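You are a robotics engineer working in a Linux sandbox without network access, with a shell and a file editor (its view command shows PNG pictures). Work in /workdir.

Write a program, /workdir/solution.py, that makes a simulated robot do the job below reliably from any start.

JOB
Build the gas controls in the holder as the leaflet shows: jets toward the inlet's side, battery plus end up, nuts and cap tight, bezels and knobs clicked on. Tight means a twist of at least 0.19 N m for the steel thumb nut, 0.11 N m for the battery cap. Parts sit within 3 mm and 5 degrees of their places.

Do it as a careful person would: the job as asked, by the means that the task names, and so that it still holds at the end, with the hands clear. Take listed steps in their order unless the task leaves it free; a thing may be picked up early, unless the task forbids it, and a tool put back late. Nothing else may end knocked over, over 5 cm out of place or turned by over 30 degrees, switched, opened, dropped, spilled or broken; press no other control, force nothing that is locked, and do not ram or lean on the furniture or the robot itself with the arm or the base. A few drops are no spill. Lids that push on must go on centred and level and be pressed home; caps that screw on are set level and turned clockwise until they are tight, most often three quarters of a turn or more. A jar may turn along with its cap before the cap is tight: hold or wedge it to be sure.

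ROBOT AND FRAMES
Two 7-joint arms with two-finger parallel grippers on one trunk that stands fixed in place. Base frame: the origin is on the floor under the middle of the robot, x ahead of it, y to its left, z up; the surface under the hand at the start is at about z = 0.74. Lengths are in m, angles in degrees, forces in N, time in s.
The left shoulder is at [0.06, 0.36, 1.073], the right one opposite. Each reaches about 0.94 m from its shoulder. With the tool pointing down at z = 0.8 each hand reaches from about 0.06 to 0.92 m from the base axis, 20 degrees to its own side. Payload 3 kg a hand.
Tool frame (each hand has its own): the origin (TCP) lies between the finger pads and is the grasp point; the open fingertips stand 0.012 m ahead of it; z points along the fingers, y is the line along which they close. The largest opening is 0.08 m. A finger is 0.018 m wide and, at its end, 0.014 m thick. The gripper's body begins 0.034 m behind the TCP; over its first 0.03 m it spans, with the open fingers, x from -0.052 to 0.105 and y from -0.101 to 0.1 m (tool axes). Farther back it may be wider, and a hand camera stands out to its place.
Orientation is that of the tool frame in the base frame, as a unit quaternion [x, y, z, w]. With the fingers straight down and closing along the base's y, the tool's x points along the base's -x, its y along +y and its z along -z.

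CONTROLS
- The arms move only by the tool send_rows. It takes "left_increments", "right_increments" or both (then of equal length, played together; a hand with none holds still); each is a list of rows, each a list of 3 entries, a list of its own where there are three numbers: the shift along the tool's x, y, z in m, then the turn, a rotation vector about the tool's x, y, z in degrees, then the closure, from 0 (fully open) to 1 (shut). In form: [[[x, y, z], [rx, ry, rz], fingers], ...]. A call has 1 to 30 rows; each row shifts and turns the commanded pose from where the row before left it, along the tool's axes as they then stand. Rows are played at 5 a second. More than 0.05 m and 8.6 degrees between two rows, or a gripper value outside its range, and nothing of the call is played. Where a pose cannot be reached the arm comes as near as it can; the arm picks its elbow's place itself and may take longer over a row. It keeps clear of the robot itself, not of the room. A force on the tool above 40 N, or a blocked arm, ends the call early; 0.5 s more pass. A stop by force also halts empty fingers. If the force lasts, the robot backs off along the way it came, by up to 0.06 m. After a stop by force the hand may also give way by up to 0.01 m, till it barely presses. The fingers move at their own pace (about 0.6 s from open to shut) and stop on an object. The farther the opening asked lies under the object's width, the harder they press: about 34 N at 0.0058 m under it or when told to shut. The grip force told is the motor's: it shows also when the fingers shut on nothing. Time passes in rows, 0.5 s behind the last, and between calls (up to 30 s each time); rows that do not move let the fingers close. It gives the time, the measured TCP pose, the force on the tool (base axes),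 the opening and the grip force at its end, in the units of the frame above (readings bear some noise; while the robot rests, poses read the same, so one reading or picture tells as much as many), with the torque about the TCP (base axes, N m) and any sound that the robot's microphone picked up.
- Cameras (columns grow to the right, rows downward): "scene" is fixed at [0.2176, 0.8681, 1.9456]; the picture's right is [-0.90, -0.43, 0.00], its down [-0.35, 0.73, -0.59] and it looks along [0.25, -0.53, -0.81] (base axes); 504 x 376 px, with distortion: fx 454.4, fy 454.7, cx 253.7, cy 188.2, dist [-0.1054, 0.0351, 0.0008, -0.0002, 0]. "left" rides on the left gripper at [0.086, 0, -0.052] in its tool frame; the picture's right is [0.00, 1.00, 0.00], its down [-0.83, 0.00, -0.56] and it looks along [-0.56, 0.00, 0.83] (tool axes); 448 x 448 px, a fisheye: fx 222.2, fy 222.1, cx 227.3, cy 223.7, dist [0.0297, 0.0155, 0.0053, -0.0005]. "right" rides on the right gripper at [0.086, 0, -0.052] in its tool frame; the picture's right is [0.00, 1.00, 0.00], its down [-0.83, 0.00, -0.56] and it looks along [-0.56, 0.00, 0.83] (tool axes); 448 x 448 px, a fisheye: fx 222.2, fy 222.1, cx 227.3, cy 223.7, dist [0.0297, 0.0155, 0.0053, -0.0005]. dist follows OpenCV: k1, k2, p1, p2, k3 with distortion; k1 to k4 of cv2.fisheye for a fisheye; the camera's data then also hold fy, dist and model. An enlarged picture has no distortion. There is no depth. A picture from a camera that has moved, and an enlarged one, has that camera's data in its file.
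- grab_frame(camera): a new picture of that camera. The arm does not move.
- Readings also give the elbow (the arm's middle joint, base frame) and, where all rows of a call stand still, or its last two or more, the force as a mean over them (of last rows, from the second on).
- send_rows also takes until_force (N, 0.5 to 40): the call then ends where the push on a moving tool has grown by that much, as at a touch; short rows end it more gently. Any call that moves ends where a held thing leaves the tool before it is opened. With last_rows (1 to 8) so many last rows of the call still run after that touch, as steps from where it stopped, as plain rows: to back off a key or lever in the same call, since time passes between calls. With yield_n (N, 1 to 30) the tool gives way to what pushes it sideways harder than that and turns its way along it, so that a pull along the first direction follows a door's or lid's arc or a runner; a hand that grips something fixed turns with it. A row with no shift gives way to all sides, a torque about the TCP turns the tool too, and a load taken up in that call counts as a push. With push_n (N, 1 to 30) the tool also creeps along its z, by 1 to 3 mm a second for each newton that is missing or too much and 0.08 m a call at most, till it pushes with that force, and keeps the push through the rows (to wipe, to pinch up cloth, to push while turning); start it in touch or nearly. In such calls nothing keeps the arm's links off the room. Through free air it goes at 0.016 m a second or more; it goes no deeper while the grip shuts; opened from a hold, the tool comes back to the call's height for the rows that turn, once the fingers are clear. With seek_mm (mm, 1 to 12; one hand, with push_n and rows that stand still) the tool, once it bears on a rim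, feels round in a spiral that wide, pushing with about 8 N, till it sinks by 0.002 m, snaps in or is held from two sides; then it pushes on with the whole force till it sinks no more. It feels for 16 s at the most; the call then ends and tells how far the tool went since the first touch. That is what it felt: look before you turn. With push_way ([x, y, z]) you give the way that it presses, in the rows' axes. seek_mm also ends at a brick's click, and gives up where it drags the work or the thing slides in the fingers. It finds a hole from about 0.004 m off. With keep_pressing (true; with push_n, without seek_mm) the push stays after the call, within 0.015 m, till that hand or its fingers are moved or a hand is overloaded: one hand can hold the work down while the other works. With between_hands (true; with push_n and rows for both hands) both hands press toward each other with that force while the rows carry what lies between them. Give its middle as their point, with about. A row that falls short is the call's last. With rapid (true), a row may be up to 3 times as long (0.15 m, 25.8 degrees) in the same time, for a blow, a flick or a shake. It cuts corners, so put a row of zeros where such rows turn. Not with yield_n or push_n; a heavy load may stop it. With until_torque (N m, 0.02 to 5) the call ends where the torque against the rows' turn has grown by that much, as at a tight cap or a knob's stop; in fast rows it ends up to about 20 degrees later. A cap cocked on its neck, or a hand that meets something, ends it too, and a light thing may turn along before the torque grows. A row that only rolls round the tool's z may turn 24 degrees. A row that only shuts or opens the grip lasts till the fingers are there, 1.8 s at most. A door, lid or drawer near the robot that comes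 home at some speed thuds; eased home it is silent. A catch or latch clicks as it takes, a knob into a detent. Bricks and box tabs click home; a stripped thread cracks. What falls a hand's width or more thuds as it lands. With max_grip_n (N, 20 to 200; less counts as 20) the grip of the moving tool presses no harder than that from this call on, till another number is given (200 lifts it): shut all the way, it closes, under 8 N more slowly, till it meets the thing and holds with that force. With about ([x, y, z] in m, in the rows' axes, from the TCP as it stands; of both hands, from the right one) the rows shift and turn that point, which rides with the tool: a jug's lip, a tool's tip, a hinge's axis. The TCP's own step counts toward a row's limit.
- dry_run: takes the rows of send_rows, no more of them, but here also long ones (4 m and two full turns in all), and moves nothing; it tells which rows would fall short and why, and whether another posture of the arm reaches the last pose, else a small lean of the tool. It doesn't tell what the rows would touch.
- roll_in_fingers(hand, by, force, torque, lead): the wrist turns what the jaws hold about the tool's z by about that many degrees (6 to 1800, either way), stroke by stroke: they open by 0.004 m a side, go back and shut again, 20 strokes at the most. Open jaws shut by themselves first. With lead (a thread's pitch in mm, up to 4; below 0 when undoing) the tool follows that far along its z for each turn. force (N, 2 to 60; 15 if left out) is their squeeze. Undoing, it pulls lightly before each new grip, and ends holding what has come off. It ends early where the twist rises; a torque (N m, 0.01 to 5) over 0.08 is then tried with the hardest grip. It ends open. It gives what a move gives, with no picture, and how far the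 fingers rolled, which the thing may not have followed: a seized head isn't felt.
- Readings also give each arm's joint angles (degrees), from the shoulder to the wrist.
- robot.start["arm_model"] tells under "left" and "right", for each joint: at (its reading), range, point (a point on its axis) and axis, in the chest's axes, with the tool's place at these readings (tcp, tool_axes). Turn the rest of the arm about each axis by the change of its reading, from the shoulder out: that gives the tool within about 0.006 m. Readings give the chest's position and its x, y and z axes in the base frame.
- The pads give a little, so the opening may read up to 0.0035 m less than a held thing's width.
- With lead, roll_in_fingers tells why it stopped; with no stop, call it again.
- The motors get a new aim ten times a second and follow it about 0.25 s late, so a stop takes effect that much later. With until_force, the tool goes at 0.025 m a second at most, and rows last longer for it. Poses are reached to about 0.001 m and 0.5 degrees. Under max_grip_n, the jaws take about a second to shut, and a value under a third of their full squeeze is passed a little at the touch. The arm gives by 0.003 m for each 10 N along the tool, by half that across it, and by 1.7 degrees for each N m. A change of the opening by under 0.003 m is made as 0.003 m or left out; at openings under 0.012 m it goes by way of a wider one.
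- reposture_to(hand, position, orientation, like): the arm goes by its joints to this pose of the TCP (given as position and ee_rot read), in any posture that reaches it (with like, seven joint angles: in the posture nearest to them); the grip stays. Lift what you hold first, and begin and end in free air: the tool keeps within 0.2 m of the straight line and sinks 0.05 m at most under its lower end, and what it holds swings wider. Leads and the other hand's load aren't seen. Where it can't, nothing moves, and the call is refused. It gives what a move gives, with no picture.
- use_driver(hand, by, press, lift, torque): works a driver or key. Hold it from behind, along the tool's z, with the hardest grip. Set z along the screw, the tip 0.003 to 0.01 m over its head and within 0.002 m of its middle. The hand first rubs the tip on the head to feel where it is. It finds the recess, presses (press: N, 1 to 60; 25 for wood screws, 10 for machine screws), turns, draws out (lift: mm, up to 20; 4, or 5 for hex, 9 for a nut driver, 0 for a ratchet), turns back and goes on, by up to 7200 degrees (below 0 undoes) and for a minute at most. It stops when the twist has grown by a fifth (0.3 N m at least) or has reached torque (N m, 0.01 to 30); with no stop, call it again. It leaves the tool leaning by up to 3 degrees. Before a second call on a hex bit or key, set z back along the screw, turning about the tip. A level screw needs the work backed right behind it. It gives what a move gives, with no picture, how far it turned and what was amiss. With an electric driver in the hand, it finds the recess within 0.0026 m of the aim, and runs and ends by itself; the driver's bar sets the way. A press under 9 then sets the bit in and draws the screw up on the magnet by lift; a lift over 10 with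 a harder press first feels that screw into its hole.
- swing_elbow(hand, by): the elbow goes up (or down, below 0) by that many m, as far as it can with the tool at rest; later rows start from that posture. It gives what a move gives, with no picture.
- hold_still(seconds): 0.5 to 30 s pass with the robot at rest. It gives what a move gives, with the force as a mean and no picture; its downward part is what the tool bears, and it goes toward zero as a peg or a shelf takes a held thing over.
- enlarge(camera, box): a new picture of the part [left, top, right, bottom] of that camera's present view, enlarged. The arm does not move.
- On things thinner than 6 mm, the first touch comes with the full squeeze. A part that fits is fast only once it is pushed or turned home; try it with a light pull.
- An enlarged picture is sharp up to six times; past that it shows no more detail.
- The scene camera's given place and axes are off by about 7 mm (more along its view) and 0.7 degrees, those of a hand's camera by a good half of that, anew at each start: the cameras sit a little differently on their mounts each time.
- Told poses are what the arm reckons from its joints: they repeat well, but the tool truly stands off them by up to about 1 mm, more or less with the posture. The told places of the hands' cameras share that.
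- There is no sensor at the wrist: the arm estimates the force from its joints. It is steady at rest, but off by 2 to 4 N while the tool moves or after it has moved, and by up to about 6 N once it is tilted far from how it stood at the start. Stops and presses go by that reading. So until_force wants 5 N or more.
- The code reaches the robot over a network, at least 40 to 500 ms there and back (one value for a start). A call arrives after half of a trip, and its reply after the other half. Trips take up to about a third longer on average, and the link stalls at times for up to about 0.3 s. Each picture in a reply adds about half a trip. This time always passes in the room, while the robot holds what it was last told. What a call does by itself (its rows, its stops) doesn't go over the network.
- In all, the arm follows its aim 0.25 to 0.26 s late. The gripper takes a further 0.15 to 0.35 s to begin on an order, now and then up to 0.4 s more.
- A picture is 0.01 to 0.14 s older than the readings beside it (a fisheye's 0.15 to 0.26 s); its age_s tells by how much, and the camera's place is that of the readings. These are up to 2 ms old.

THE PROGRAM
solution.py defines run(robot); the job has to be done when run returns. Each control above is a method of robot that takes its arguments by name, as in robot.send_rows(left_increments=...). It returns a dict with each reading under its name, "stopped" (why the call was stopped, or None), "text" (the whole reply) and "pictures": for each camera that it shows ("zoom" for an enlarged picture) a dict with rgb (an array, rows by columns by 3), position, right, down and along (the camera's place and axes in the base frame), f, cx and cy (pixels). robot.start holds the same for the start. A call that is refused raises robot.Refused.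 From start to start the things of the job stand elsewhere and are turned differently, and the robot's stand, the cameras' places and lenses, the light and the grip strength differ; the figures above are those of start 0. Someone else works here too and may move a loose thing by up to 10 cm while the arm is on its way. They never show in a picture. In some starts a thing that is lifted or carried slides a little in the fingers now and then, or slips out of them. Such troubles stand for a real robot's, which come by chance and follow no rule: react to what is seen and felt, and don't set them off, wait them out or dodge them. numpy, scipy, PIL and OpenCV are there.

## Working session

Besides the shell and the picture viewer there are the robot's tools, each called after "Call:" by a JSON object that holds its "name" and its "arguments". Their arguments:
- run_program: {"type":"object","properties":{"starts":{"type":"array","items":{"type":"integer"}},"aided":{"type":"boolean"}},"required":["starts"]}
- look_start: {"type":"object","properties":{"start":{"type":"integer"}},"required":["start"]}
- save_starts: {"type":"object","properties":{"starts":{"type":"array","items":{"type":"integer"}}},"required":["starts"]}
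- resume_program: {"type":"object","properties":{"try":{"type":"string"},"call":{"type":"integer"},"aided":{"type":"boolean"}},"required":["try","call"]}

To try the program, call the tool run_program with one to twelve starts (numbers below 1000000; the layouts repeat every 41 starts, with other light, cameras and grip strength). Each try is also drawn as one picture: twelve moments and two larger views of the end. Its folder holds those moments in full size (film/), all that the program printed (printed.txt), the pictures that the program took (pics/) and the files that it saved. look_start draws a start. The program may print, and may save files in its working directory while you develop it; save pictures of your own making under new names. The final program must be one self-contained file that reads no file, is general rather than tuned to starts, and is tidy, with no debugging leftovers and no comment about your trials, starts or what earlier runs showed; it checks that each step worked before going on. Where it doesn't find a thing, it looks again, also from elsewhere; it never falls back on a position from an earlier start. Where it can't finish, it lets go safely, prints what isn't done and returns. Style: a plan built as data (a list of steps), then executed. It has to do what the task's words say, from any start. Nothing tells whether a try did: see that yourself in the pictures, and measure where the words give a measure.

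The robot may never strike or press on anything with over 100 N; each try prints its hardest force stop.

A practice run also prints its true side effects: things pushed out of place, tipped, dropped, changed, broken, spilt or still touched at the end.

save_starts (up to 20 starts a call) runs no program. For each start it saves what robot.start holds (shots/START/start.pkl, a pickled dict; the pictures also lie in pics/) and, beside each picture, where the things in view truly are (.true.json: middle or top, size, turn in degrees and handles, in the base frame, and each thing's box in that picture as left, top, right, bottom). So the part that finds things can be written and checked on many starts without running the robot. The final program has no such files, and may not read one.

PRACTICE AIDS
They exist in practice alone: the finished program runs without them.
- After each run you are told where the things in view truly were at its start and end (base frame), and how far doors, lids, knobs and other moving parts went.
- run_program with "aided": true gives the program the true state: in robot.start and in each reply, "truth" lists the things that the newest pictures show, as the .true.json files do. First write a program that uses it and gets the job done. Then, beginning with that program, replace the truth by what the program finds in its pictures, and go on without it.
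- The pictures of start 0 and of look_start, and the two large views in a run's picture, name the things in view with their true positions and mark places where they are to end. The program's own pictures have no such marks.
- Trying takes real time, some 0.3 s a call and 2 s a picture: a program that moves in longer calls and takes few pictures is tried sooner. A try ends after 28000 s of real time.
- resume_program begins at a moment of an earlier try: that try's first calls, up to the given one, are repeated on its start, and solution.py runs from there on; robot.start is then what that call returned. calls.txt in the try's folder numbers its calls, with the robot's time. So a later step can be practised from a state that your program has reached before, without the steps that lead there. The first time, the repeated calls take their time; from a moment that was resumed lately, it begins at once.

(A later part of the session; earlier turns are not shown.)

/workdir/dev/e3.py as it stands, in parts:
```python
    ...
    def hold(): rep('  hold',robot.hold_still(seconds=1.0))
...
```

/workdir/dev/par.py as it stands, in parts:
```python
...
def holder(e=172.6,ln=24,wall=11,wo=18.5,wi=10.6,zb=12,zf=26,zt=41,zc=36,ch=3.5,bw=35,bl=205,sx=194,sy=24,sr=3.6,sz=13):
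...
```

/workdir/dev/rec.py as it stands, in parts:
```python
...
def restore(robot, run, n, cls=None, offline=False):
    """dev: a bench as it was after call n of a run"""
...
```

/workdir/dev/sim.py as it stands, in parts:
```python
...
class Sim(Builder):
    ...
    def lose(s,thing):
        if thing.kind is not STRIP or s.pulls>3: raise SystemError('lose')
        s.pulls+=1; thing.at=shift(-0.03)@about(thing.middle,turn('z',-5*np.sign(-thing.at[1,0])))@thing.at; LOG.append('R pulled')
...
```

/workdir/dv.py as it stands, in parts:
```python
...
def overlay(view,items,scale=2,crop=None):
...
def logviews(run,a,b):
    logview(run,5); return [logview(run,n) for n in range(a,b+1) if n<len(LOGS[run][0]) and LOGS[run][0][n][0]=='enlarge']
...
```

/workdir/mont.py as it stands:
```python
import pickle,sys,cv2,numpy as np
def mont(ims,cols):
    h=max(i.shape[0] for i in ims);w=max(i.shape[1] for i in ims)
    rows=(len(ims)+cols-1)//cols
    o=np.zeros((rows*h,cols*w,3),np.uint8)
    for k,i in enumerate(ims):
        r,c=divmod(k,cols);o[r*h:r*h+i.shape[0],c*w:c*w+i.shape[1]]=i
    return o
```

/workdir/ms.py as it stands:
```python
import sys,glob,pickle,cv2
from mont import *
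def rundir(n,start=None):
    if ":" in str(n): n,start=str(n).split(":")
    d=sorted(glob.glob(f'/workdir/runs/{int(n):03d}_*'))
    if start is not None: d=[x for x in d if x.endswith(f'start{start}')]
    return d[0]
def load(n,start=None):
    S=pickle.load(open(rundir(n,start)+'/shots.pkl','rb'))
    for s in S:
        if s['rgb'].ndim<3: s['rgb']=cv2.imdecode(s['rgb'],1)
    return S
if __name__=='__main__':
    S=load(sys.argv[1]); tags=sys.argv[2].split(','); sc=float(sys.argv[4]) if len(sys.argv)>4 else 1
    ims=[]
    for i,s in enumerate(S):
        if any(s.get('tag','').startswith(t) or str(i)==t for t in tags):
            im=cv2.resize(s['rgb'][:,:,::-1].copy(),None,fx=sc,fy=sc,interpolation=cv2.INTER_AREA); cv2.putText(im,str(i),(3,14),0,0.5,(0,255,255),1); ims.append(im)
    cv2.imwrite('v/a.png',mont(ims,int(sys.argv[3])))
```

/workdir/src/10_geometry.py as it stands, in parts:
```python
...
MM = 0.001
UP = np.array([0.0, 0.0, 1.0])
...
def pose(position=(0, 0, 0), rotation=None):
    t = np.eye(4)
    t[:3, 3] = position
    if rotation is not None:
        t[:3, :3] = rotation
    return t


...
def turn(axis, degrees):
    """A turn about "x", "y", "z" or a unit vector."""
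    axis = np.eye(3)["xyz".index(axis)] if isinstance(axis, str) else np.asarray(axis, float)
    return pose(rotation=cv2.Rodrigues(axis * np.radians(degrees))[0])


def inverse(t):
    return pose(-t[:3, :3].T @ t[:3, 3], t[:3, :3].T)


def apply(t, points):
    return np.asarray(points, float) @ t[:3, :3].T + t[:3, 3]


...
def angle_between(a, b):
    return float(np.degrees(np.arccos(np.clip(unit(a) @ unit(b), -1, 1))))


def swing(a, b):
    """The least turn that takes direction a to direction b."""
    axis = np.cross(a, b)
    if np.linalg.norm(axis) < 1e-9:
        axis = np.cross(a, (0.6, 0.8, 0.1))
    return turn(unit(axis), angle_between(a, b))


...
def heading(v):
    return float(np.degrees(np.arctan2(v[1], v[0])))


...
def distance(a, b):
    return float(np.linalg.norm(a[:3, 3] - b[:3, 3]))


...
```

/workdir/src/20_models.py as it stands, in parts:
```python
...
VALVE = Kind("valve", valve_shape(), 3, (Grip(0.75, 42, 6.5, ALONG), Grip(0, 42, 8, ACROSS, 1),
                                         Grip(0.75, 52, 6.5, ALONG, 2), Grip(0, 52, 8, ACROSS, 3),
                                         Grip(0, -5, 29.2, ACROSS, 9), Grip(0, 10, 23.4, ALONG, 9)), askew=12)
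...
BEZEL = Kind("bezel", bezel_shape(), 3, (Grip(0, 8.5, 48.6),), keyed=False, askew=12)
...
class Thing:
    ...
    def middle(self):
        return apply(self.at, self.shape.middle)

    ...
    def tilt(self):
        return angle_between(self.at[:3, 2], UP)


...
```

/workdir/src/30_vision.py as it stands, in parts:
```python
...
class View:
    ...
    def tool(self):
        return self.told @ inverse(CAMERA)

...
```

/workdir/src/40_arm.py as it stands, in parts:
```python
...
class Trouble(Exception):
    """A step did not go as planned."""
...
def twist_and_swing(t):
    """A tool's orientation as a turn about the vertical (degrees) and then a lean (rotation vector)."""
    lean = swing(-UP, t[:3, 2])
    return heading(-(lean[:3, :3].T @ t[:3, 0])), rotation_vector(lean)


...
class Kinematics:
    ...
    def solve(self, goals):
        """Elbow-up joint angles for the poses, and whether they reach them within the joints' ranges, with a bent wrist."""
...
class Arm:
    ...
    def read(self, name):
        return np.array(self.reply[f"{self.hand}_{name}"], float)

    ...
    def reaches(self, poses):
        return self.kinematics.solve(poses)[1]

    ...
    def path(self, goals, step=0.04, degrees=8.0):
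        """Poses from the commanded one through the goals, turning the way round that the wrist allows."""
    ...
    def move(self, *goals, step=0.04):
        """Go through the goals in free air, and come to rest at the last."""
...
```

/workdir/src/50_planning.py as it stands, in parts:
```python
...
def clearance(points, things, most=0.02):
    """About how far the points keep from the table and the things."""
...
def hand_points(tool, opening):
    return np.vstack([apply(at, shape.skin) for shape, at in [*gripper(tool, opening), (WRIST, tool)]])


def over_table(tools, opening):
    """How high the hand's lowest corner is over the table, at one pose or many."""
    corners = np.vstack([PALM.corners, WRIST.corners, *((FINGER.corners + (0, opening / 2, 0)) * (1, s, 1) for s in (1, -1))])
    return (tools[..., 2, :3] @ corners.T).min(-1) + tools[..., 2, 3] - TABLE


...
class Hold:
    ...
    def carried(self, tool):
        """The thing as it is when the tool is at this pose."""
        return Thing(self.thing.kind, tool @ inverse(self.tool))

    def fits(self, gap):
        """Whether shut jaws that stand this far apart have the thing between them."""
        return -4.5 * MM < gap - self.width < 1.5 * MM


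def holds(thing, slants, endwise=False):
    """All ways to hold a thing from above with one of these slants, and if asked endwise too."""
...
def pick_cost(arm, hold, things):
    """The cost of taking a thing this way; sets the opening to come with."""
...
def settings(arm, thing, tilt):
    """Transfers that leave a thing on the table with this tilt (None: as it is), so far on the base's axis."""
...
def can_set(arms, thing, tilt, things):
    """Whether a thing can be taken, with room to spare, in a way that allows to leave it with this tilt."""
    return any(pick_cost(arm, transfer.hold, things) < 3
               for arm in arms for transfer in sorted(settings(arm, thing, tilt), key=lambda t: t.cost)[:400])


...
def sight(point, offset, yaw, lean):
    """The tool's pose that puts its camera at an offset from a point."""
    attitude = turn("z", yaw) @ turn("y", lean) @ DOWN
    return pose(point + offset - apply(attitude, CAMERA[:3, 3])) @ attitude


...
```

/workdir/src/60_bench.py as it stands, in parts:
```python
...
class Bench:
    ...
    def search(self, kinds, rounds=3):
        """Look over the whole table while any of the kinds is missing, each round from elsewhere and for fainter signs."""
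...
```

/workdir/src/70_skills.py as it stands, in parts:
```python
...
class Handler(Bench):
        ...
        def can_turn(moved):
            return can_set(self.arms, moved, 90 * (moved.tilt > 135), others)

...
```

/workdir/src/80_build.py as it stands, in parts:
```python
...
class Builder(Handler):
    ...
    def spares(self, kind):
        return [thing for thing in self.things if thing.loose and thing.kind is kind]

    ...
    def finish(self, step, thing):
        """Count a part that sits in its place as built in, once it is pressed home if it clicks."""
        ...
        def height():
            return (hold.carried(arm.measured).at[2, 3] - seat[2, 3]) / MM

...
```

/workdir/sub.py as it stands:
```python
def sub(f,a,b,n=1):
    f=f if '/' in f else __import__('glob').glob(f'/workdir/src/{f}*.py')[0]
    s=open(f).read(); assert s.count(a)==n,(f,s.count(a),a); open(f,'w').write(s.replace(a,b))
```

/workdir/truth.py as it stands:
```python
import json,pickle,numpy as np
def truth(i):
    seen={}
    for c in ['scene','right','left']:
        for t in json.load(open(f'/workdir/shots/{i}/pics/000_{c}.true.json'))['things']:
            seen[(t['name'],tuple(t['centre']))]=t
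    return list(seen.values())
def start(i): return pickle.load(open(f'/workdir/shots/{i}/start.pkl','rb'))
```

```bash
cd /workdir && sed -n 140,207p src/20_models.py | cut -c1-170; cat src/35_search.py | sed -n 1,140p
```

```text
    grips: tuple = ()
    keyed: bool = True
    askew: float = 0.0


ACROSS, ALONG = (0, 180), (90, 270)
HOLDER = Kind("holder", holder_shape())
PEG_BOARD = Kind("board with pegs", board_shape(200, 190, [(x, 57) for x in (-75, -25, 25, 75)]))
PLAIN_BOARD = Kind("plain board", board_shape(230, 210))
LEAFLET = Kind("leaflet", leaflet_shape())
MANIFOLD = Kind("manifold", manifold_shape(), 1, tuple(Grip(x, 11, 20, ACROSS, abs(x) / 20) for x in range(-60, 61, 15)))
STRIP = Kind("strip", strip_shape(), 1, (Grip(0, 11, 58, ACROSS), Grip(TUBE, 34, 22, ALONG, 3),
                                         Grip(TUBE, 34, 22, (75, 105, 255, 285), 4)))
VALVE = Kind("valve", valve_shape(), 3, (Grip(0.75, 42, 6.5, ALONG), Grip(0, 42, 8, ACROSS, 1),
                                         Grip(0.75, 52, 6.5, ALONG, 2), Grip(0, 52, 8, ACROSS, 3),
                                         Grip(0, -5, 29.2, ACROSS, 9), Grip(0, 10, 23.4, ALONG, 9)), askew=12)
SPACER = Kind("spacer", spacer_shape(), 2, (Grip(0, 25, 15), Grip(0, 31, 15, cost=1), Grip(0, 18, 15, cost=2), Grip(0, 6, 15, cost=3),
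                                            Grip(0, 18, 36, cost=3, endwise=True)), keyed=False, askew=11)
NUT = Kind("nut", nut_shape(), 2, (Grip(0, 9.5, 24.5), Grip(0, 7.5, 15, cost=3, endwise=True)), keyed=False, askew=24)
BATTERY = Kind("battery", battery_shape(), 1, (Grip(0, 42, 14.2), Grip(0, 25, 14.2, cost=4),
                                               Grip(0, 25.2, 50.4, cost=4, endwise=True)), keyed=False, askew=7)
CAP = Kind("cap", cap_shape(), 1, (Grip(0, 12, 30),), keyed=False, askew=24)
BEZEL = Kind("bezel", bezel_shape(), 3, (Grip(0, 8.5, 48.6),), keyed=False, askew=12)
KNOB = Kind("knob", knob_shape(), 3, (Grip(0, 15, 36.6), Grip(0, 6, 40.2, cost=4),
                                      Grip(0, 13.3, 26.6, cost=3, endwise=True)), askew=27)
SMALL_PARTS = (VALVE, SPACER, NUT, BATTERY, CAP, BEZEL, KNOB)


@dataclass(eq=False)
class Thing:
    kind: Kind
    at: np.ndarray
    loose: bool = True

    @property
    def shape(self):
        return self.kind.shape

    @property
    def middle(self):
        return apply(self.at, self.shape.middle)

    @property
    def corners(self):
        return apply(self.at, self.shape.corners)

    @property
    def skin(self):
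        return apply(self.at, self.shape.skin)

    @property
    def tilt(self):
        return angle_between(self.at[:3, 2], UP)


# ---------------------------------------------------------------- the gripper, in the tool's frame

FINGER = Shape("black", grain=3).box((-9, 9), (0, 14.5), (-9, 12), False).prism(
    [(8, -9), (16, -9), (27, -26), (27, -37), (8, -37)], 0, -10.5, 10.5, False).done()
PALM = Shape("white", grain=7).prism(
    [(-22, -32), (22, -32), (27, -42), (34, -100), (-34, -100), (-27, -42)], 1, -105, 105, False).done()
WRIST = Shape("black", grain=6).box((-54, -26), (-17, 17), (-87, -41), False).box((66, 109), (-17, 17), (-87, -42), False)
WRIST.lathe([(48, -100), (85, -125), (85, -150)], rings=()).done()


def gripper(at, opening):
    """The pieces of a gripper that its camera sees, as (shape, pose) pairs."""
    return [(PALM, at)] + [(FINGER, at @ turn("z", side) @ shift(0, opening / 2)) for side in (0, 180)]


# ---------------------------------------------------------------- finding things whose pose isn't known

DIRECTIONS = 8


def edge_cells(points, tangents, centre, cell):
    """The direction, row and column of level edges in a grid whose cell (0, 0) lies at centre."""
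    direction = np.round(np.arctan2(tangents[:, 1], tangents[:, 0]) / np.pi * DIRECTIONS).astype(int) % DIRECTIONS
    return direction, *np.round((points[:, :2] - centre[:2]) / cell).astype(int).T


def fresh_edges(view, things):
    """The view's edges that belong to none of the things."""
    known = np.zeros(view.rgb.shape[:2], np.uint8)
    for shape, at in [(thing.shape, thing.at) for thing in things] + view.blockers:
        for corners, _ in shape.solids:
            if (apply(inverse(view.camera) @ at, corners)[:, 2] > 0.005).all():
                hull = cv2.convexHull(np.clip(view.project(apply(at, corners)), -9999, 9999).astype(np.int32))
                is_board = shape.paints[0] == "wood" and np.ptp(corners[:, 0]) > 0.15
                cv2.drawContours(known, [hull], 0, 1, 1 if is_board else -1)
        u, v = view.project(view.outline(shape, at)[0]).astype(int).T
        known[v, u] = 1
    uv, tangents, steepness = view.edges
    away = cv2.distanceTransform(1 - known, cv2.DIST_L2, 3)[uv[:, 1], uv[:, 0]] > 2 + 1.5 * MM * view.scale
    return uv[away], tangents[away], steepness[away]


def edge_grid(views, things, centre, cell, half):
    """For each direction, how near the cells of a level grid round centre are to such a fresh edge."""
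    grid = np.zeros((DIRECTIONS, 2 * half + 1, 2 * half + 1), np.float32)
    for view in views:
        uv, tangents, steepness = fresh_edges(view, things)
        points = view.on_level(uv, centre[2])
        direction, i, j = edge_cells(points, view.on_level(uv + tangents, centre[2]) - points, centre, cell)
        inside = (np.abs(i) <= half) & (np.abs(j) <= half)
        np.maximum.at(grid, (direction[inside], i[inside] + half, j[inside] + half), (steepness / (steepness + 3))[inside])
    grid = np.maximum(grid, 0.7 * np.maximum(np.roll(grid, 1, 0), np.roll(grid, -1, 0)))
    grid = np.maximum(grid, 0.8 * ndimage.maximum_filter(grid, (1, 3, 3)))
    return grid - ndimage.gaussian_filter(grid.mean(0), 2)


def correlate(grid, cells, reach):
    """How well edge cells lie on the grid's edges, summed, for each shift by up to reach cells."""
    direction, i, j = cells
    windows = sliding_window_view(grid, (2 * reach + 1, 2 * reach + 1), axis=(1, 2))
    half = windows.shape[1] // 2
    inside = (np.abs(i) <= half) & (np.abs(j) <= half)
    return windows[direction[inside], i[inside] + half, j[inside] + half].sum(0)


def overlap(view, grid, points, tangents, centre, cell, reach):
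    """How well edge points, as the view shows them, lie on the edges of its grid, for each shift by up to reach cells."""
    level, onward = (view.on_level(view.project(p), centre[2]) for p in (points, points + 0.1 * MM * tangents))
    return correlate(grid, edge_cells(level, onward - level, centre, cell), reach)


def seen_shift(view, points, tangents, reach=24):
    """The level shift, of up to reach mm, that brings edge points best onto the view's edges."""
    centre = points.mean(0)
    scores = overlap(view, edge_grid([view], [], centre, MM, reach + 70), points, tangents, centre, MM, reach)
    return np.append(np.subtract(peaks(scores, 1, 0)[0], reach), 0) * MM


def fit_mount(shape, at, views):
    """How a camera sits on its mount, from pictures of a level, fixed shape. Gives that, the pose and the support."""
    mount, support = np.eye(4), 0.0
    for stage, width in enumerate(np.repeat((3, 2, 1.5, 1, 0.7, 0.5, 0.35, 0.25), 3)):
        rows, offsets, weights = [], [], []
        for view in views:
            view.camera = view.told @ mount
            points, tangents = view.outline(shape, at)
            if len(points):
                ways, offset, weight = view.misfit(points, tangents, width)
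                if stage < 3:
                    offset, weight = ways @ seen_shift(view, points[::3], tangents[::3]), np.full(len(ways), 0.1)
                axes = view.camera[:3, :3]
                rows.append(np.c_[ways, np.cross(points - at[:3, 3], ways)[:, 2],
                                  -ways @ axes, -np.cross(points - view.eye, ways) @ axes])
                offsets.append(offset)
                weights.append(weight)
        if not rows:
            break
        rows, offsets, weights = np.vstack(rows), np.concatenate(offsets), np.concatenate(weights)
        damping = np.diag([1, 1, 1, 0.01, 1, 1, 1, 0.04, 0.04, 0.04])
        step = np.linalg.solve(rows.T * weights @ rows + damping, rows.T * weights @ offsets)
        at = about(at[:3, 3], nudge([*step[:3], 0, 0, step[3]])) @ at
        mount, support = mount @ nudge(step[4:]), float(weights.mean())
    return mount, at, support


@dataclass
class Match:
    thing: Thing
    support: float = 0.0
    likeness: float = 0.0
    length: float = 0.0

    @property
    def good(self):
        return self.support > 0.36 and self.likeness > 0.55

    @property
    def score(self):
        return (self.support - 0.2) * self.likeness * self.length ** 0.25


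def judge(kind, at, views, blockers, widths, free=EVERY_WAY):
    """Fit a kind from a guess, and tell how well it explains the pictures."""
    at, support = fit(kind.shape, at, views, widths, free, blockers, every=2)
    if kind is KNOB:
        spins = [at @ turn("z", spin) for spin in range(0, 360, 8)]
        at = max(spins, key=lambda spun: found_length(POINTER, spun, views, 0.6, [Thing(kind, spun), *blockers]))
        at, support = fit(kind.shape, at, views, (0.8, widths[-1]), free, blockers, every=2)
    length = kind.shape.spacing * sum(len(view.outline(kind.shape, at, 1, blockers)[0]) for view in views)
    return Match(Thing(kind, at), support, likeness(kind.shape, at, views, blockers), length)


def levelled(thing, views, blockers):
    """A thing that seems all but level, fitted as level if the pictures bear that out, and not sunk into its support."""
    axis, up = thing.at[:3, 2], UP * np.sign(thing.at[2, 2])
    if angle_between(axis, up) > 8:
        return thing
    (at, support), (_, askew) = (fit(thing.shape, at, views, WIDTHS[-3:], (0, 1, 2, 5), blockers)
                                 for at in (about(thing.middle, swing(axis, up)) @ thing.at, thing.at))
    if support < 0.88 * askew and angle_between(axis, up) > 1.5:
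        return thing
    raised = [Thing(thing.kind, shift(0, 0, by * MM) @ at) for by in np.arange(0, 4, 0.5)]
    return next((t for t in raised if clearance(t.corners, blockers) > -0.8 * MM), raised[0])


def plausible(thing, views, things):
    """Whether a thing has room to be where it seems, and has its edges found in every direction, not along one line."""
    inner = apply(thing.at, 0.7 * thing.shape.skin + 0.3 * thing.shape.middle)
    buried = [inner[:, 2] < TABLE - MM] + [other.shape.depth(apply(inverse(other.at), inner)) < 0 for other in things]
    twice = any(other.kind is thing.kind and np.linalg.norm(other.middle - thing.middle) < 0.02 for other in things)
    weakest = 0.0
    for view in views:
        points, tangents = view.outline(thing.shape, thing.at, 1, things)
```

```bash
cd /workdir && cat src/35_search.py | sed -n 141,238p
```

```text
        if len(points) > 10:
            normals, trust = view.normals(points, tangents)[1], view.misfit(points, tangents, 0.5)[2]
            shares = np.linalg.solve(normals.T @ normals + 0.01 * np.eye(2), normals.T * trust @ normals)
            weakest += np.linalg.eigvals(shares).real.min() / len(views)
    return np.any(buried, axis=0).mean() < 0.15 and not twice and weakest > 0.25


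def found_length(shape, at, views, width, blockers):
    outlines = [(view, *view.outline(shape, at, 1, blockers)) for view in views]
    return sum((view.misfit(p, t, width)[2] - 0.2).sum() for view, p, t in outlines if len(p))


def find_flat(kind, level, guess, reach, turns, views, blockers):
    """Look for a large thing on the table by the edges of its face at level, near a guess and turned from it."""
    shape, cell = kind.shape, 3 * MM
    face = np.flatnonzero(np.abs(shape.points[:, 2] - level) < 2 * MM)
    face = face[::max(1, len(face) // 120)]
    centre, reach = guess[:3, 3] + level * UP, int(reach / cell)
    grid = edge_grid(views, blockers, centre, cell, reach + int(np.linalg.norm(shape.points[face], axis=1).max() / cell) + 2)
    guesses = []
    for at in [guess @ turn("z", by) for by in turns]:
        scores = correlate(grid, edge_cells(apply(at, shape.points[face]), shape.tangents[face] @ at[:3, :3].T, centre, cell), reach)
        for i, j in peaks(scores, 3, 4):
            guesses.append((scores[i, j], shift((i - reach) * cell, (j - reach) * cell) @ at))
    apart = []
    for _, at in sorted(guesses, key=lambda g: -g[0]):
        if len(apart) < 30 and all(distance(at, other) > 8 * MM or angle_apart(at, other) > 5 for other in apart):
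            apart.append(at)
    guesses = sorted(apart, key=lambda at: -likeness(shape, at, views))[:5] + apart[:5]
    return max((judge(kind, at, views, blockers, (4, 2, 1), ON_LEVEL) for at in guesses), key=lambda match: match.score)


def peaks(scores, count, apart):
    """The places of the highest scores that lie apart."""
    scores, places = scores.copy(), []
    for _ in range(count):
        i, j = np.unravel_index(scores.argmax(), scores.shape)
        places.append((i, j))
        scores[max(i - apart, 0):i + apart + 1, max(j - apart, 0):j + apart + 1] = -np.inf
    return places


def attitudes(kind):
    """The ways in which a small part may be lying."""
    if kind is VALVE:
        rests = [np.eye(4), turn("y", 90), turn("y", -90), turn("x", 90), turn("x", -41)]
        return [turn("z", spin) @ rest for rest in rests for spin in range(0, 360, 15)]
    tilts = np.arange(0, 91 if kind is SPACER else 181, 22.5)
    return [turn("z", spin) @ turn("y", tilt) for tilt in tilts
            for spin in np.linspace(0, 360, max(1, round(16 * np.sin(np.radians(tilt)))), endpoint=False)]


def identify(spot, views, things):
    """The part that lies near a spot which the first view shows, or None."""
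    cell, reach = 1.3 * MM, 24
    things = [t for t in things if t.shape.depth(apply(inverse(t.at), spot[None]))[0] < 0.09]
    grids = [edge_grid([view], things, spot, cell, reach + 60) for view in views]
    column = spot + np.outer(np.arange(0, 0.12, 3 * MM), UP)
    top = max([np.flatnonzero(t.shape.depth(apply(inverse(t.at), column)) < 0.02).max(initial=0) for t in things], default=0)
    rises = np.arange(0, max(top, 1) * 3 * MM + MM, 3 * MM)
    slants = [(view.eye - spot)[:2] / (view.eye - spot)[2] for view in views]
    matches = []
    for kind in SMALL_PARTS:
        guesses = []
        for attitude in attitudes(kind):
            at = pose(spot - apply(attitude, kind.shape.middle)) @ attitude
            at[2, 3] += TABLE - apply(at, kind.shape.corners)[:, 2].min()
            scores, count = 0.0, 1
            for view, grid, slant in zip(views, grids, slants):
                points, tangents = kind.shape.edges_from(apply(inverse(at), view.eye), 3)
                seen = overlap(view, grid, apply(at, points), tangents @ at[:3, :3].T, spot, cell, reach)
                scores = scores + np.array([np.roll(seen, np.round(rise * (slant - slants[0]) / cell).astype(int), (0, 1))
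                                            for rise in rises])
                count += len(points)
            k, i, j = np.unravel_index(scores.argmax(), scores.shape)
            by = (np.array([i, j]) - reach) * cell + rises[k] * slants[0]
            guesses.append((scores.max() / count, shift(*by, rises[k]) @ at))
        guesses = [at for _, at in sorted(guesses, key=lambda g: -g[0])[:12]]
        rough = [at for at in guesses if likeness(kind.shape, at, views, things) > 0.45][:5]
        rough = sorted((fit(kind.shape, at, views, (2, 1.2, 0.6), blockers=things, every=2) for at in rough), key=lambda f: -f[1])
        matches += [judge(kind, at, views, things, (0.6, 0.35)) for at, _ in rough[:2]]
    matches = [match for match in matches if match.good and plausible(match.thing, views, things)]
    return levelled(max(matches, key=lambda match: match.score).thing, views, things) if matches else None


def unexplained(view, things, holder, least):
    """The spots on the holder's table where the view has fresh edges that run in all directions."""
    uv, tangents, steepness = fresh_edges(view, things)
    contrast = (steepness / (sample(view.smooth, uv).mean(1) + 30)) ** 2
    x, y, _ = apply(inverse(holder), view.on_level(uv, TABLE + 0.012)).T
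    weights = contrast / (contrast + 0.04 ** 2) * ((np.abs(x) < 0.585) & (y > -0.32) & (y < 0.42)) * view.scale * MM
    spread = np.zeros(view.rgb.shape, np.float32)
    spread[uv[:, 1], uv[:, 0]] = weights[:, None] * tangents[:, (0, 0, 1)] * tangents[:, (0, 1, 1)]
    xx, xy, yy = cv2.split(cv2.GaussianBlur(spread, (0, 0), 0.015 * view.scale, borderType=cv2.BORDER_CONSTANT))
    density = (xx + yy) / 2 - np.hypot((xx - yy) / 2, xy)
    density[density < ndimage.maximum_filter(density, 5)] = 0
    places = [(u, v) for v, u in peaks(density, 12, int(0.02 * view.scale)) if density[v, u] > least]
    return [view.on_level(place, TABLE + 0.012) for place in places]
```

```bash
cd /workdir && ./py - <<'E'
from dv import *
robot,b=restore(None,'031_start23',325,Builder,True)
for t in b.things: 
    if np.linalg.norm(t.middle[:2]-(0.4,0))<0.2: print(t.kind.name,t.middle.round(3),round(t.tilt),t.loose)
v=[t for t in b.spares(VALVE)][0]; print(v.at)
others=b.others(v)
for arm in b.arms:
    ts=settings(arm,v,0); print(arm.hand,len(ts))
    seen=0
    for t in sorted(ts,key=lambda t:t.cost)[:400]:
        pc=pick_cost(arm,t.hold,others)
        if pc<np.inf and seen<8: seen+=1; print('  ',round(t.cost,1),round(pc,1),t.hold.tool[:3,3]*1000,t.hold.slant,round(t.hold.width*1000,1),'table',round(over_table(v.at@t.hold.tool,t.hold.opening)*1000,1), round(over_table(t.tool,t.hold.width+.01)*1000,1))
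vs=logviews('031_start23',326,331)
cv2.imwrite('v/a.png',np.hstack([overlay(x,[(v.shape,v.at)],1) for x in vs]))
E
```

```text
holder [ 0.538 -0.063  0.761] 0 False
manifold [ 0.552 -0.064  0.8  ] 0 False
valve [ 0.552 -0.039  0.811] 0 False
valve [0.551 0.042 0.812] 0 False
nut [ 0.472 -0.071  0.748] 0 True
knob [ 0.359 -0.147  0.753] 0 True
spacer [0.359 0.127 0.757] 0 True
valve [ 0.399 -0.004  0.752] 90 True
[[-0.0107 -0.7542  0.6566  0.3917]
 [ 0.0008 -0.6566 -0.7542  0.0217]
 [ 0.9999 -0.0075  0.0077  0.752 ]
 [ 0.      0.      0.      1.    ]]
left 45
   11.1 3.1 [ 7.9998  0.     42.0615] 65.0 8.0 table 5.4 40.5
   13.1 3.1 [ 9.9997  0.     42.0768] 65.0 8.0 table 7.4 41.0
   13.1 3.4 [ 7.9998  0.     52.0615] 65.0 8.0 table 5.5 50.3
   15.1 3.3 [ 9.9997  0.     52.0768] 65.0 8.0 table 7.5 50.8
right 45
   10.6 3.1 [ 7.9998  0.     42.0615] 65.0 8.0 table 5.4 40.5
   12.6 3.1 [ 9.9997  0.     42.0768] 65.0 8.0 table 7.4 41.0
   12.6 3.4 [ 7.9998  0.     52.0615] 65.0 8.0 table 5.5 50.3
   14.6 3.3 [ 9.9997  0.     52.0768] 65.0 8.0 table 7.5 50.8
```

View /workdir/v/a.png

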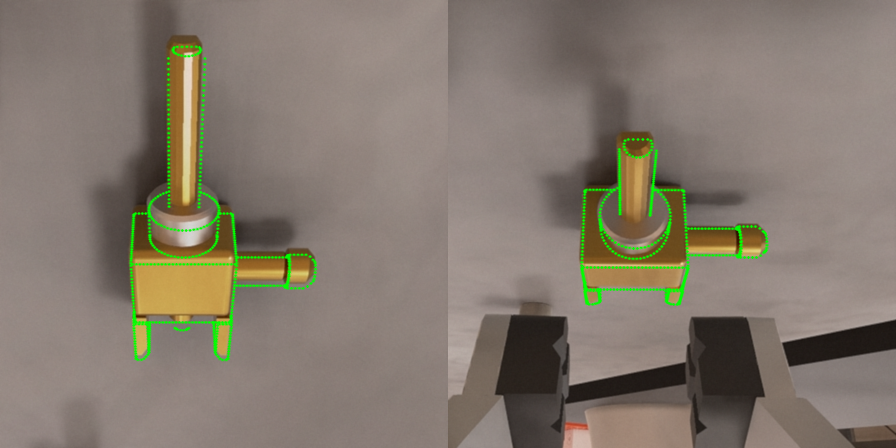

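```bash
cd /workdir && ./py - <<'E'
from dv import *
robot,b=restore(None,'031_start19',640,Builder,True)
v=[t for t in b.spares(BEZEL)][0]; print(v.middle,v.tilt, apply(inverse(b.holder.at),v.middle))
for t in b.things: 
    if np.linalg.norm((t.middle-v.middle)[:2])<0.25: print(t.kind.name,t.middle.round(3),round(t.tilt),t.loose)
others=b.others(v)
hs=holds(v,np.arange(-180,180,10.0))
res=[]
for h in hs:
    tool=v.at@h.tool; c=clearance(hand_points(tool,h.width+.007),others)
    if c>1e-3: res.append((h,tool,c))
print(len(hs),len(res))
for arm in b.arms:
    q,r=arm.kinematics.solve([t for _,t,_ in res])
    for (h,tool,c),qq,rr in list(zip(res,q,r))[:16]:
        print(arm.hand,round(twist_and_swing(tool)[0]),round(angle_between(tool[:3,2],-UP)),(h.tool[:3,3]*1000).round(),round(c*1000,1),rr,np.degrees(qq).round(),pick_cost(arm,h,others))
E
```

```text
[ 0.6088 -0.2542  0.747 ] 0.0 [0.1913 0.0704 0.0077]
holder [ 0.538 -0.063  0.761] 0 False
strip [ 0.539 -0.064  0.827] 0 False
manifold [ 0.551 -0.063  0.8  ] 0 False
plain board [ 0.604 -0.399  0.747] 0 False
valve [ 0.551 -0.119  0.811] 0 False
spacer [ 0.539 -0.224  0.804] 0 False
nut [ 0.539 -0.223  0.832] 0 False
battery [ 0.538 -0.177  0.836] 0 False
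knob [ 0.447 -0.229  0.754] 0 True
knob [ 0.728 -0.366  0.76 ] 24 True
knob [ 0.606 -0.465  0.768] 0 True
bezel [ 0.539 -0.039  0.828] 0 False
valve [ 0.551 -0.039  0.811] 0 False
cap [ 0.538 -0.177  0.855] 0 False
bezel [ 0.609 -0.254  0.747] 0 True
408 0Traceback (most recent call last):
  File "<stdin>", line 14, in <module>
  File "/workdir/src/40_arm.py", line 59, in solve
    out = goals[:, :3, 3] - self.shoulder
          ~~~~~^^^^^^^^^^
IndexError: too many indices for array: array is 1-dimensional, but 3 were indexed
```

```bash
cd /workdir && ./py - <<'E'
from dv import *
import re
for f in sorted(glob.glob('runs/02[2-8]_*/full.txt')+glob.glob('runs/031_*/full.txt')):
    run=f.split('/')[1]; L=open(f).read().split('\n'); log=None
    for i,l in enumerate(L):
        if 'slipped' in l and not l.startswith(('<',' ')):
            n=int(L[i-1].split()[0]); hand='left' if 'left' in l else 'right'
            if log is None: log=pickle.load(open(f'runs/{run}/log.pkl','rb')); st=pickle.load(open(f'runs/{run}/states.pkl','rb')); H=st[min(st)]['things'][0][1]
            prev=[x for x in L[:i] if x.startswith('==')][-1].split(); kind=prev[3]
            nxt=[x for x in L[i:] if x.startswith('==') and x.split()[3]==kind][:1]
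            p=np.array(log[n][2][hand+'_position']); m=re.search(r'from \[(.*?)\] tilt (\d+)',nxt[0]) if nxt else None
            print(run,prev[2],kind,'hand',(apply(inverse(H),p)*1000).round(),'->',(apply(inverse(H),np.array(m[1].split(),float))*1000).round() if m else None,m and m[2], 'calls',nxt and int(nxt[0].split()[1])-n)
E
```

```text
031_start16 fit bezel hand [199. -49. 155.] -> [250. -65.   6.] 0 calls 6
031_start19 relocate valve hand [-185. -185.  146.] -> [-181. -110.   38.] 0 calls 10
031_start19 fit bezel hand [253.  75. 158.] -> None None calls []
031_start25 fit nut hand [-390.   31.  123.] -> [-445.   38.   23.] 0 calls 10
031_start7 fit nut hand [-225.  -47.   57.] -> [-226.  -44.    9.] 0 calls 6
```

```bash
cd /workdir && ./py - <<'E'
import pickle,glob,re,os
import numpy as np
tot=0
for f in sorted(glob.glob('runs/0[12]*/log.pkl')+glob.glob('runs/031*/log.pkl')):
    run=f.split('/')[1]
    if int(run[:3])<19: continue
    log=pickle.load(open(f,'rb')); out=[]
    if not os.path.exists(f'runs/{run}/full.txt'): continue
    L=[l.split() for l in open(f'runs/{run}/full.txt') if l.startswith('==')]
    for i,(n,k,r) in enumerate(log):
        if 'left the tool' in (r.get('stopped') or ''):
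            p=[l for l in L if int(l[1])<i]; h='left' if 'left_increments' in k else 'right'
            m=re.search(r'row (\d+)',r['stopped'])
            out.append(f"{p[-1][3] if p else '?'}@{i} z{r[h+'_position'][2]:.2f} row{m and m[1]}/{len(k.get(h+'_increments',[]))}")
    print(run,len(L),out)
E
```

```text
019_start1 0 []
019_start10 0 []
019_start12 0 []
019_start16 0 []
019_start18 0 []
019_start22 0 []
019_start24 0 []
019_start26 0 []
019_start27 0 []
019_start28 0 []
019_start5 0 []
019_start6 0 []
020_start1 14 []
020_start10 13 []
022_start1 22 []
022_start10 27 []
023_start20 10 ['manifold@164 z0.79 row7/11']
023_start5 31 []
024_start20 1 ['?@164 z0.79 row7/11']
025_start20 1 ['?@164 z0.79 row7/11']
026_start20 7 ['?@164 z0.79 row7/11', 'nut@499 z0.90 row23/29']
027_start14 29 ['spacer@313 z0.87 row17/24', 'battery@514 z0.88 row24/30', 'knob@777 z0.80 row9/11', 'knob@855 z0.86 row4/22']
027_start24 26 []
027_start27 27 ['knob@378 z0.90 row7/19', 'knob@787 z0.87 row9/26']
027_start8 21 []
028_start0 18 []
028_start11 36 ['valve@249 z0.90 row6/15', 'valve@304 z0.86 row4/24', 'spacer@438 z0.87 row5/16', 'strip@743 z0.90 row8/13']
028_start12 22 []
028_start13 23 []
028_start15 18 []
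028_start16 31 ['valve@326 z0.88 row21/25', 'knob@720 z0.87 row5/15']
028_start2 18 []
028_start3 34 ['valve@183 z0.90 row6/15', 'spacer@414 z0.87 row9/30', 'nut@546 z0.78 row6/11']
028_start4 24 ['valve@236 z0.93 row3/20', 'strip@430 z0.92 row8/12', 'bezel@705 z0.80 row8/11']
028_start6 32 ['valve@265 z0.86 row5/30', 'valve@342 z0.82 row15/18', 'nut@650 z0.90 row4/26']
028_start7 20 ['bezel@528 z0.90 row11/21']
028_start9 22 []
031_start16 28 ['bezel@647 z0.90 row11/19']
031_start17 23 []
031_start18 24 []
031_start19 19 ['valve@191 z0.89 row20/24', 'bezel@623 z0.90 row17/30']
031_start21 29 []
031_start22 22 []
031_start23 12 []
031_start25 24 ['nut@400 z0.86 row6/18']
031_start26 21 []
031_start28 24 []
031_start4 10 []
031_start7 23 ['nut@534 z0.80 row10/11']
```

```bash
cd /workdir && cp -r src /workdir/dev/src_031 && ./py - <<'E'
from sub import sub
# 1: assumed poses must be seen
sub('20','''class Thing:
    kind: Kind
    at: np.ndarray
    loose: bool = True
''','''class Thing:
    """A thing on the bench. One that isn't seen has been let go, and its pose is only what is expected."""
    kind: Kind
    at: np.ndarray
    loose: bool = True
    seen: bool = True
''')
sub('70','''            thing.at = at if shows_spin else pose(at[:3, 3], (swing(thing.at[:3, 2], at[:3, 2]) @ thing.at)[:3, :3])
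''','''            thing.at = at if shows_spin else pose(at[:3, 3], (swing(thing.at[:3, 2], at[:3, 2]) @ thing.at)[:3, :3])
            thing.seen = True
''')
sub('70','''        arm.held = hold
        arm.move(''','''        arm.held, thing.seen = hold, False
        arm.move(''')
sub('80','''                return self.finish(step, thing)
        if step.kind in''','''                return self.finish(step, thing) if thing.seen else self.lose(thing)
        if step.kind in''')
sub('80','''                thing.at = match.thing.at
                return''','''                thing.at, thing.seen = match.thing.at, True
                return''')
# 2: routes out of a pose that the model doesn't reach
sub('50','''    asides = [shift''','''    lead = 2 if arm.reaches([arm.aim])[0] else 10
    asides = [shift''')
sub('50','''        if reached[2:].all() and arm''','''        if reached[min(lead, len(poses) - 1):].all() and arm''')
sub('50','''    return cost + 3 * mishaps ** 2 + 3 * (not reached[3]) + max(0.0, np.degrees(abs(q[0, 4])) - 60) / 20
''','''    strain = max(0.0, np.degrees(abs(q[0, 4])) - 60) + 2 * max(0.0, 25 - np.degrees(np.abs(arm.kinematics.limits[6] - q[0, 6]).min()))
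    return cost + 3 * mishaps ** 2 + 3 * (not reached[3]) + strain / 20
''')
# 3: seek that ends beside the hole
sub('80','''        if height() < step.slack + 1.5 * felt and hold.fits(arm.gap):
''','''        aside = np.linalg.norm((hold.carried(arm.measured).at - seat)[:2, 3])
        if height() < step.slack + 1.5 * felt and aside < 6 * MM and hold.fits(arm.gap):
''')
sub('70','''        if small and np.linalg.norm(moved) < 3 * MM and angle_between(at[:3, 2], expected.at[:3, 2]) < 2:
            # One picture tells little of a small part's distance and tilt, so it only counts across the line of sight.
            spun = turn("z", heading((inverse(expected.at) @ at)[:3, 0]) * seen.kind.keyed)
            at = pose(moved - ray * (moved @ ray)) @ expected.at @ spun
''','''        across = moved - ray * (moved @ ray)
        if small and np.linalg.norm(across + moved / 4) < 2 * MM and angle_between(at[:3, 2], expected.at[:3, 2]) < 3:
            # One picture tells little of a small part's distance and tilt, so it only counts across the line of sight.
            at = pose(across) @ expected.at @ turn("z", heading((inverse(expected.at) @ at)[:3, 0]) * seen.kind.keyed)
''')
# 4: marginal grasps
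sub('70','''            raise Trouble(f"the {thing.kind.name} has to be taken another way")
''','''            arm.mishaps += [planned] * bool(distance(tool, planned) < 3 * MM)
            raise Trouble(f"the {thing.kind.name} has to be taken another way")
''')
sub('50','''def can_set(arms, thing, tilt, things):
    """Whether a thing can be taken, with room to spare, in a way that allows to leave it with this tilt."""
    return any(pick_cost(arm, transfer.hold, things) < 3
''','''def can_set(arms, thing, tilt, things, most=3.0):
    """Whether a thing can be taken, at no more than this cost, in a way that allows to leave it with this tilt."""
    return any(pick_cost(arm, transfer.hold, things) < most
''')
sub('70','''        def can_turn(moved):
            return can_set(self.arms, moved, 90 * (moved.tilt > 135), others)

        goals = [(0, useful) if thing.tilt < 135 else (90, can_turn)] + [(None, can_turn)] * (thing.tilt > 60)
''','''        def can_turn(most):
            return lambda moved: can_set(self.arms, moved, 90 * (moved.tilt > 135), others, most)

        goals = [(0, useful)] if thing.tilt < 135 else [(90, can_turn(1.5)), (90, can_turn(3))]
        goals += [(None, can_turn(1.5)), (None, can_turn(3))] * (thing.tilt > 60)
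''')
E
grep -n "another way" -B4 runs/031_start{18,21,28,19}/full.txt | grep -v "TROUBLE\|aim" | cut -c1-230
```

```text
runs/031_start18/full.txt-103-MARK 372 t 1118
runs/031_start18/full.txt-104-== 372 relocate spacer right cost 13.2 from [0.441 0.056 0.748] tilt 90 hold [-10.    0.2  25. ] slant -40.0 yaw 150 lean 50 -> [0.383 0.139 0.767] yaw 120 lean 33
runs/031_start18/full.txt-105-381 measure spacer [0.442  0.0553 0.7468] tilt 91.5 sup 0.77 like 0.97 [ 0.45  0.43 -0.98] mm [-0.17  1.72 -0.4 ] deg
runs/031_start18/full.txt:107:spacer 2: the spacer has to be taken another way
--
runs/031_start21/full.txt-91-MARK 328 t 998
runs/031_start21/full.txt-92-== 328 relocate spacer left cost 12.4 from [0.717 0.443 0.748] tilt 89 hold [-10.   -0.5  25.2] slant 60.0 yaw -175 lean 29 -> [0.364 0.12  0.767] yaw -60 lean 53
runs/031_start21/full.txt-93-332 measure spacer [0.7172 0.4429 0.7469] tilt 89.7 sup 0.75 like 0.82 [ 1.31 -0.62  0.55] mm [-0.46  0.87  0.02] deg
runs/031_start21/full.txt:95:spacer 2: the spacer has to be taken another way
--
runs/031_start21/full.txt-102-MARK 353 t 1060
runs/031_start21/full.txt-103-== 353 relocate spacer right cost 13.6 from [ 0.331 -0.203  0.746] tilt 88 hold [-10.   -0.5  25.3] slant 60.0 yaw 127 lean 28 -> [0.36  0.136 0.767] yaw 90 lean 53
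runs/031_start21/full.txt-104-361 measure spacer [ 0.3329 -0.2021  0.7472] tilt 89.8 sup 0.71 like 0.88 [-1.28  1.82  0.8 ] mm [0.17 1.48 0.7 ] deg
runs/031_start21/full.txt:106:spacer 2: the spacer has to be taken another way
--
runs/031_start28/full.txt-125-MARK 419 t 1457
runs/031_start28/full.txt-126-== 419 relocate nut left cost 17.4 from [0.639 0.483 0.752] tilt 90 hold [-10.    0.3   9.4] slant -45.0 yaw 151 lean 45 -> [ 0.479 -0.065  0.756] yaw -90 lean 21
runs/031_start28/full.txt-127-423 measure nut [0.6394 0.4827 0.7519] tilt 90.3 sup 0.64 like 0.98 [-0.01 -0.15 -0.2 ] mm [-0.35 -0.03 -0.62] deg
runs/031_start28/full.txt:129:nut 2: the nut has to be taken another way
--
runs/031_start19/full.txt-149-== 468 fit cap right cost 4.4 from [ 0.471 -0.405  0.754] tilt 0 hold [ 0.  0. 22.] slant 0.0 yaw -12 lean 0 -> [ 0.538 -0.177  0.863] yaw 90 lean 0
runs/031_start19/full.txt-151-479 measure cap [ 0.4715 -0.4055  0.7527] tilt 0.1 sup 0.81 like 0.99 [ 0.9  -0.38 -1.78] mm [ 0.12  0.01 -0.28] deg
runs/031_start19/full.txt:153:cap: the cap has to be taken another way
```

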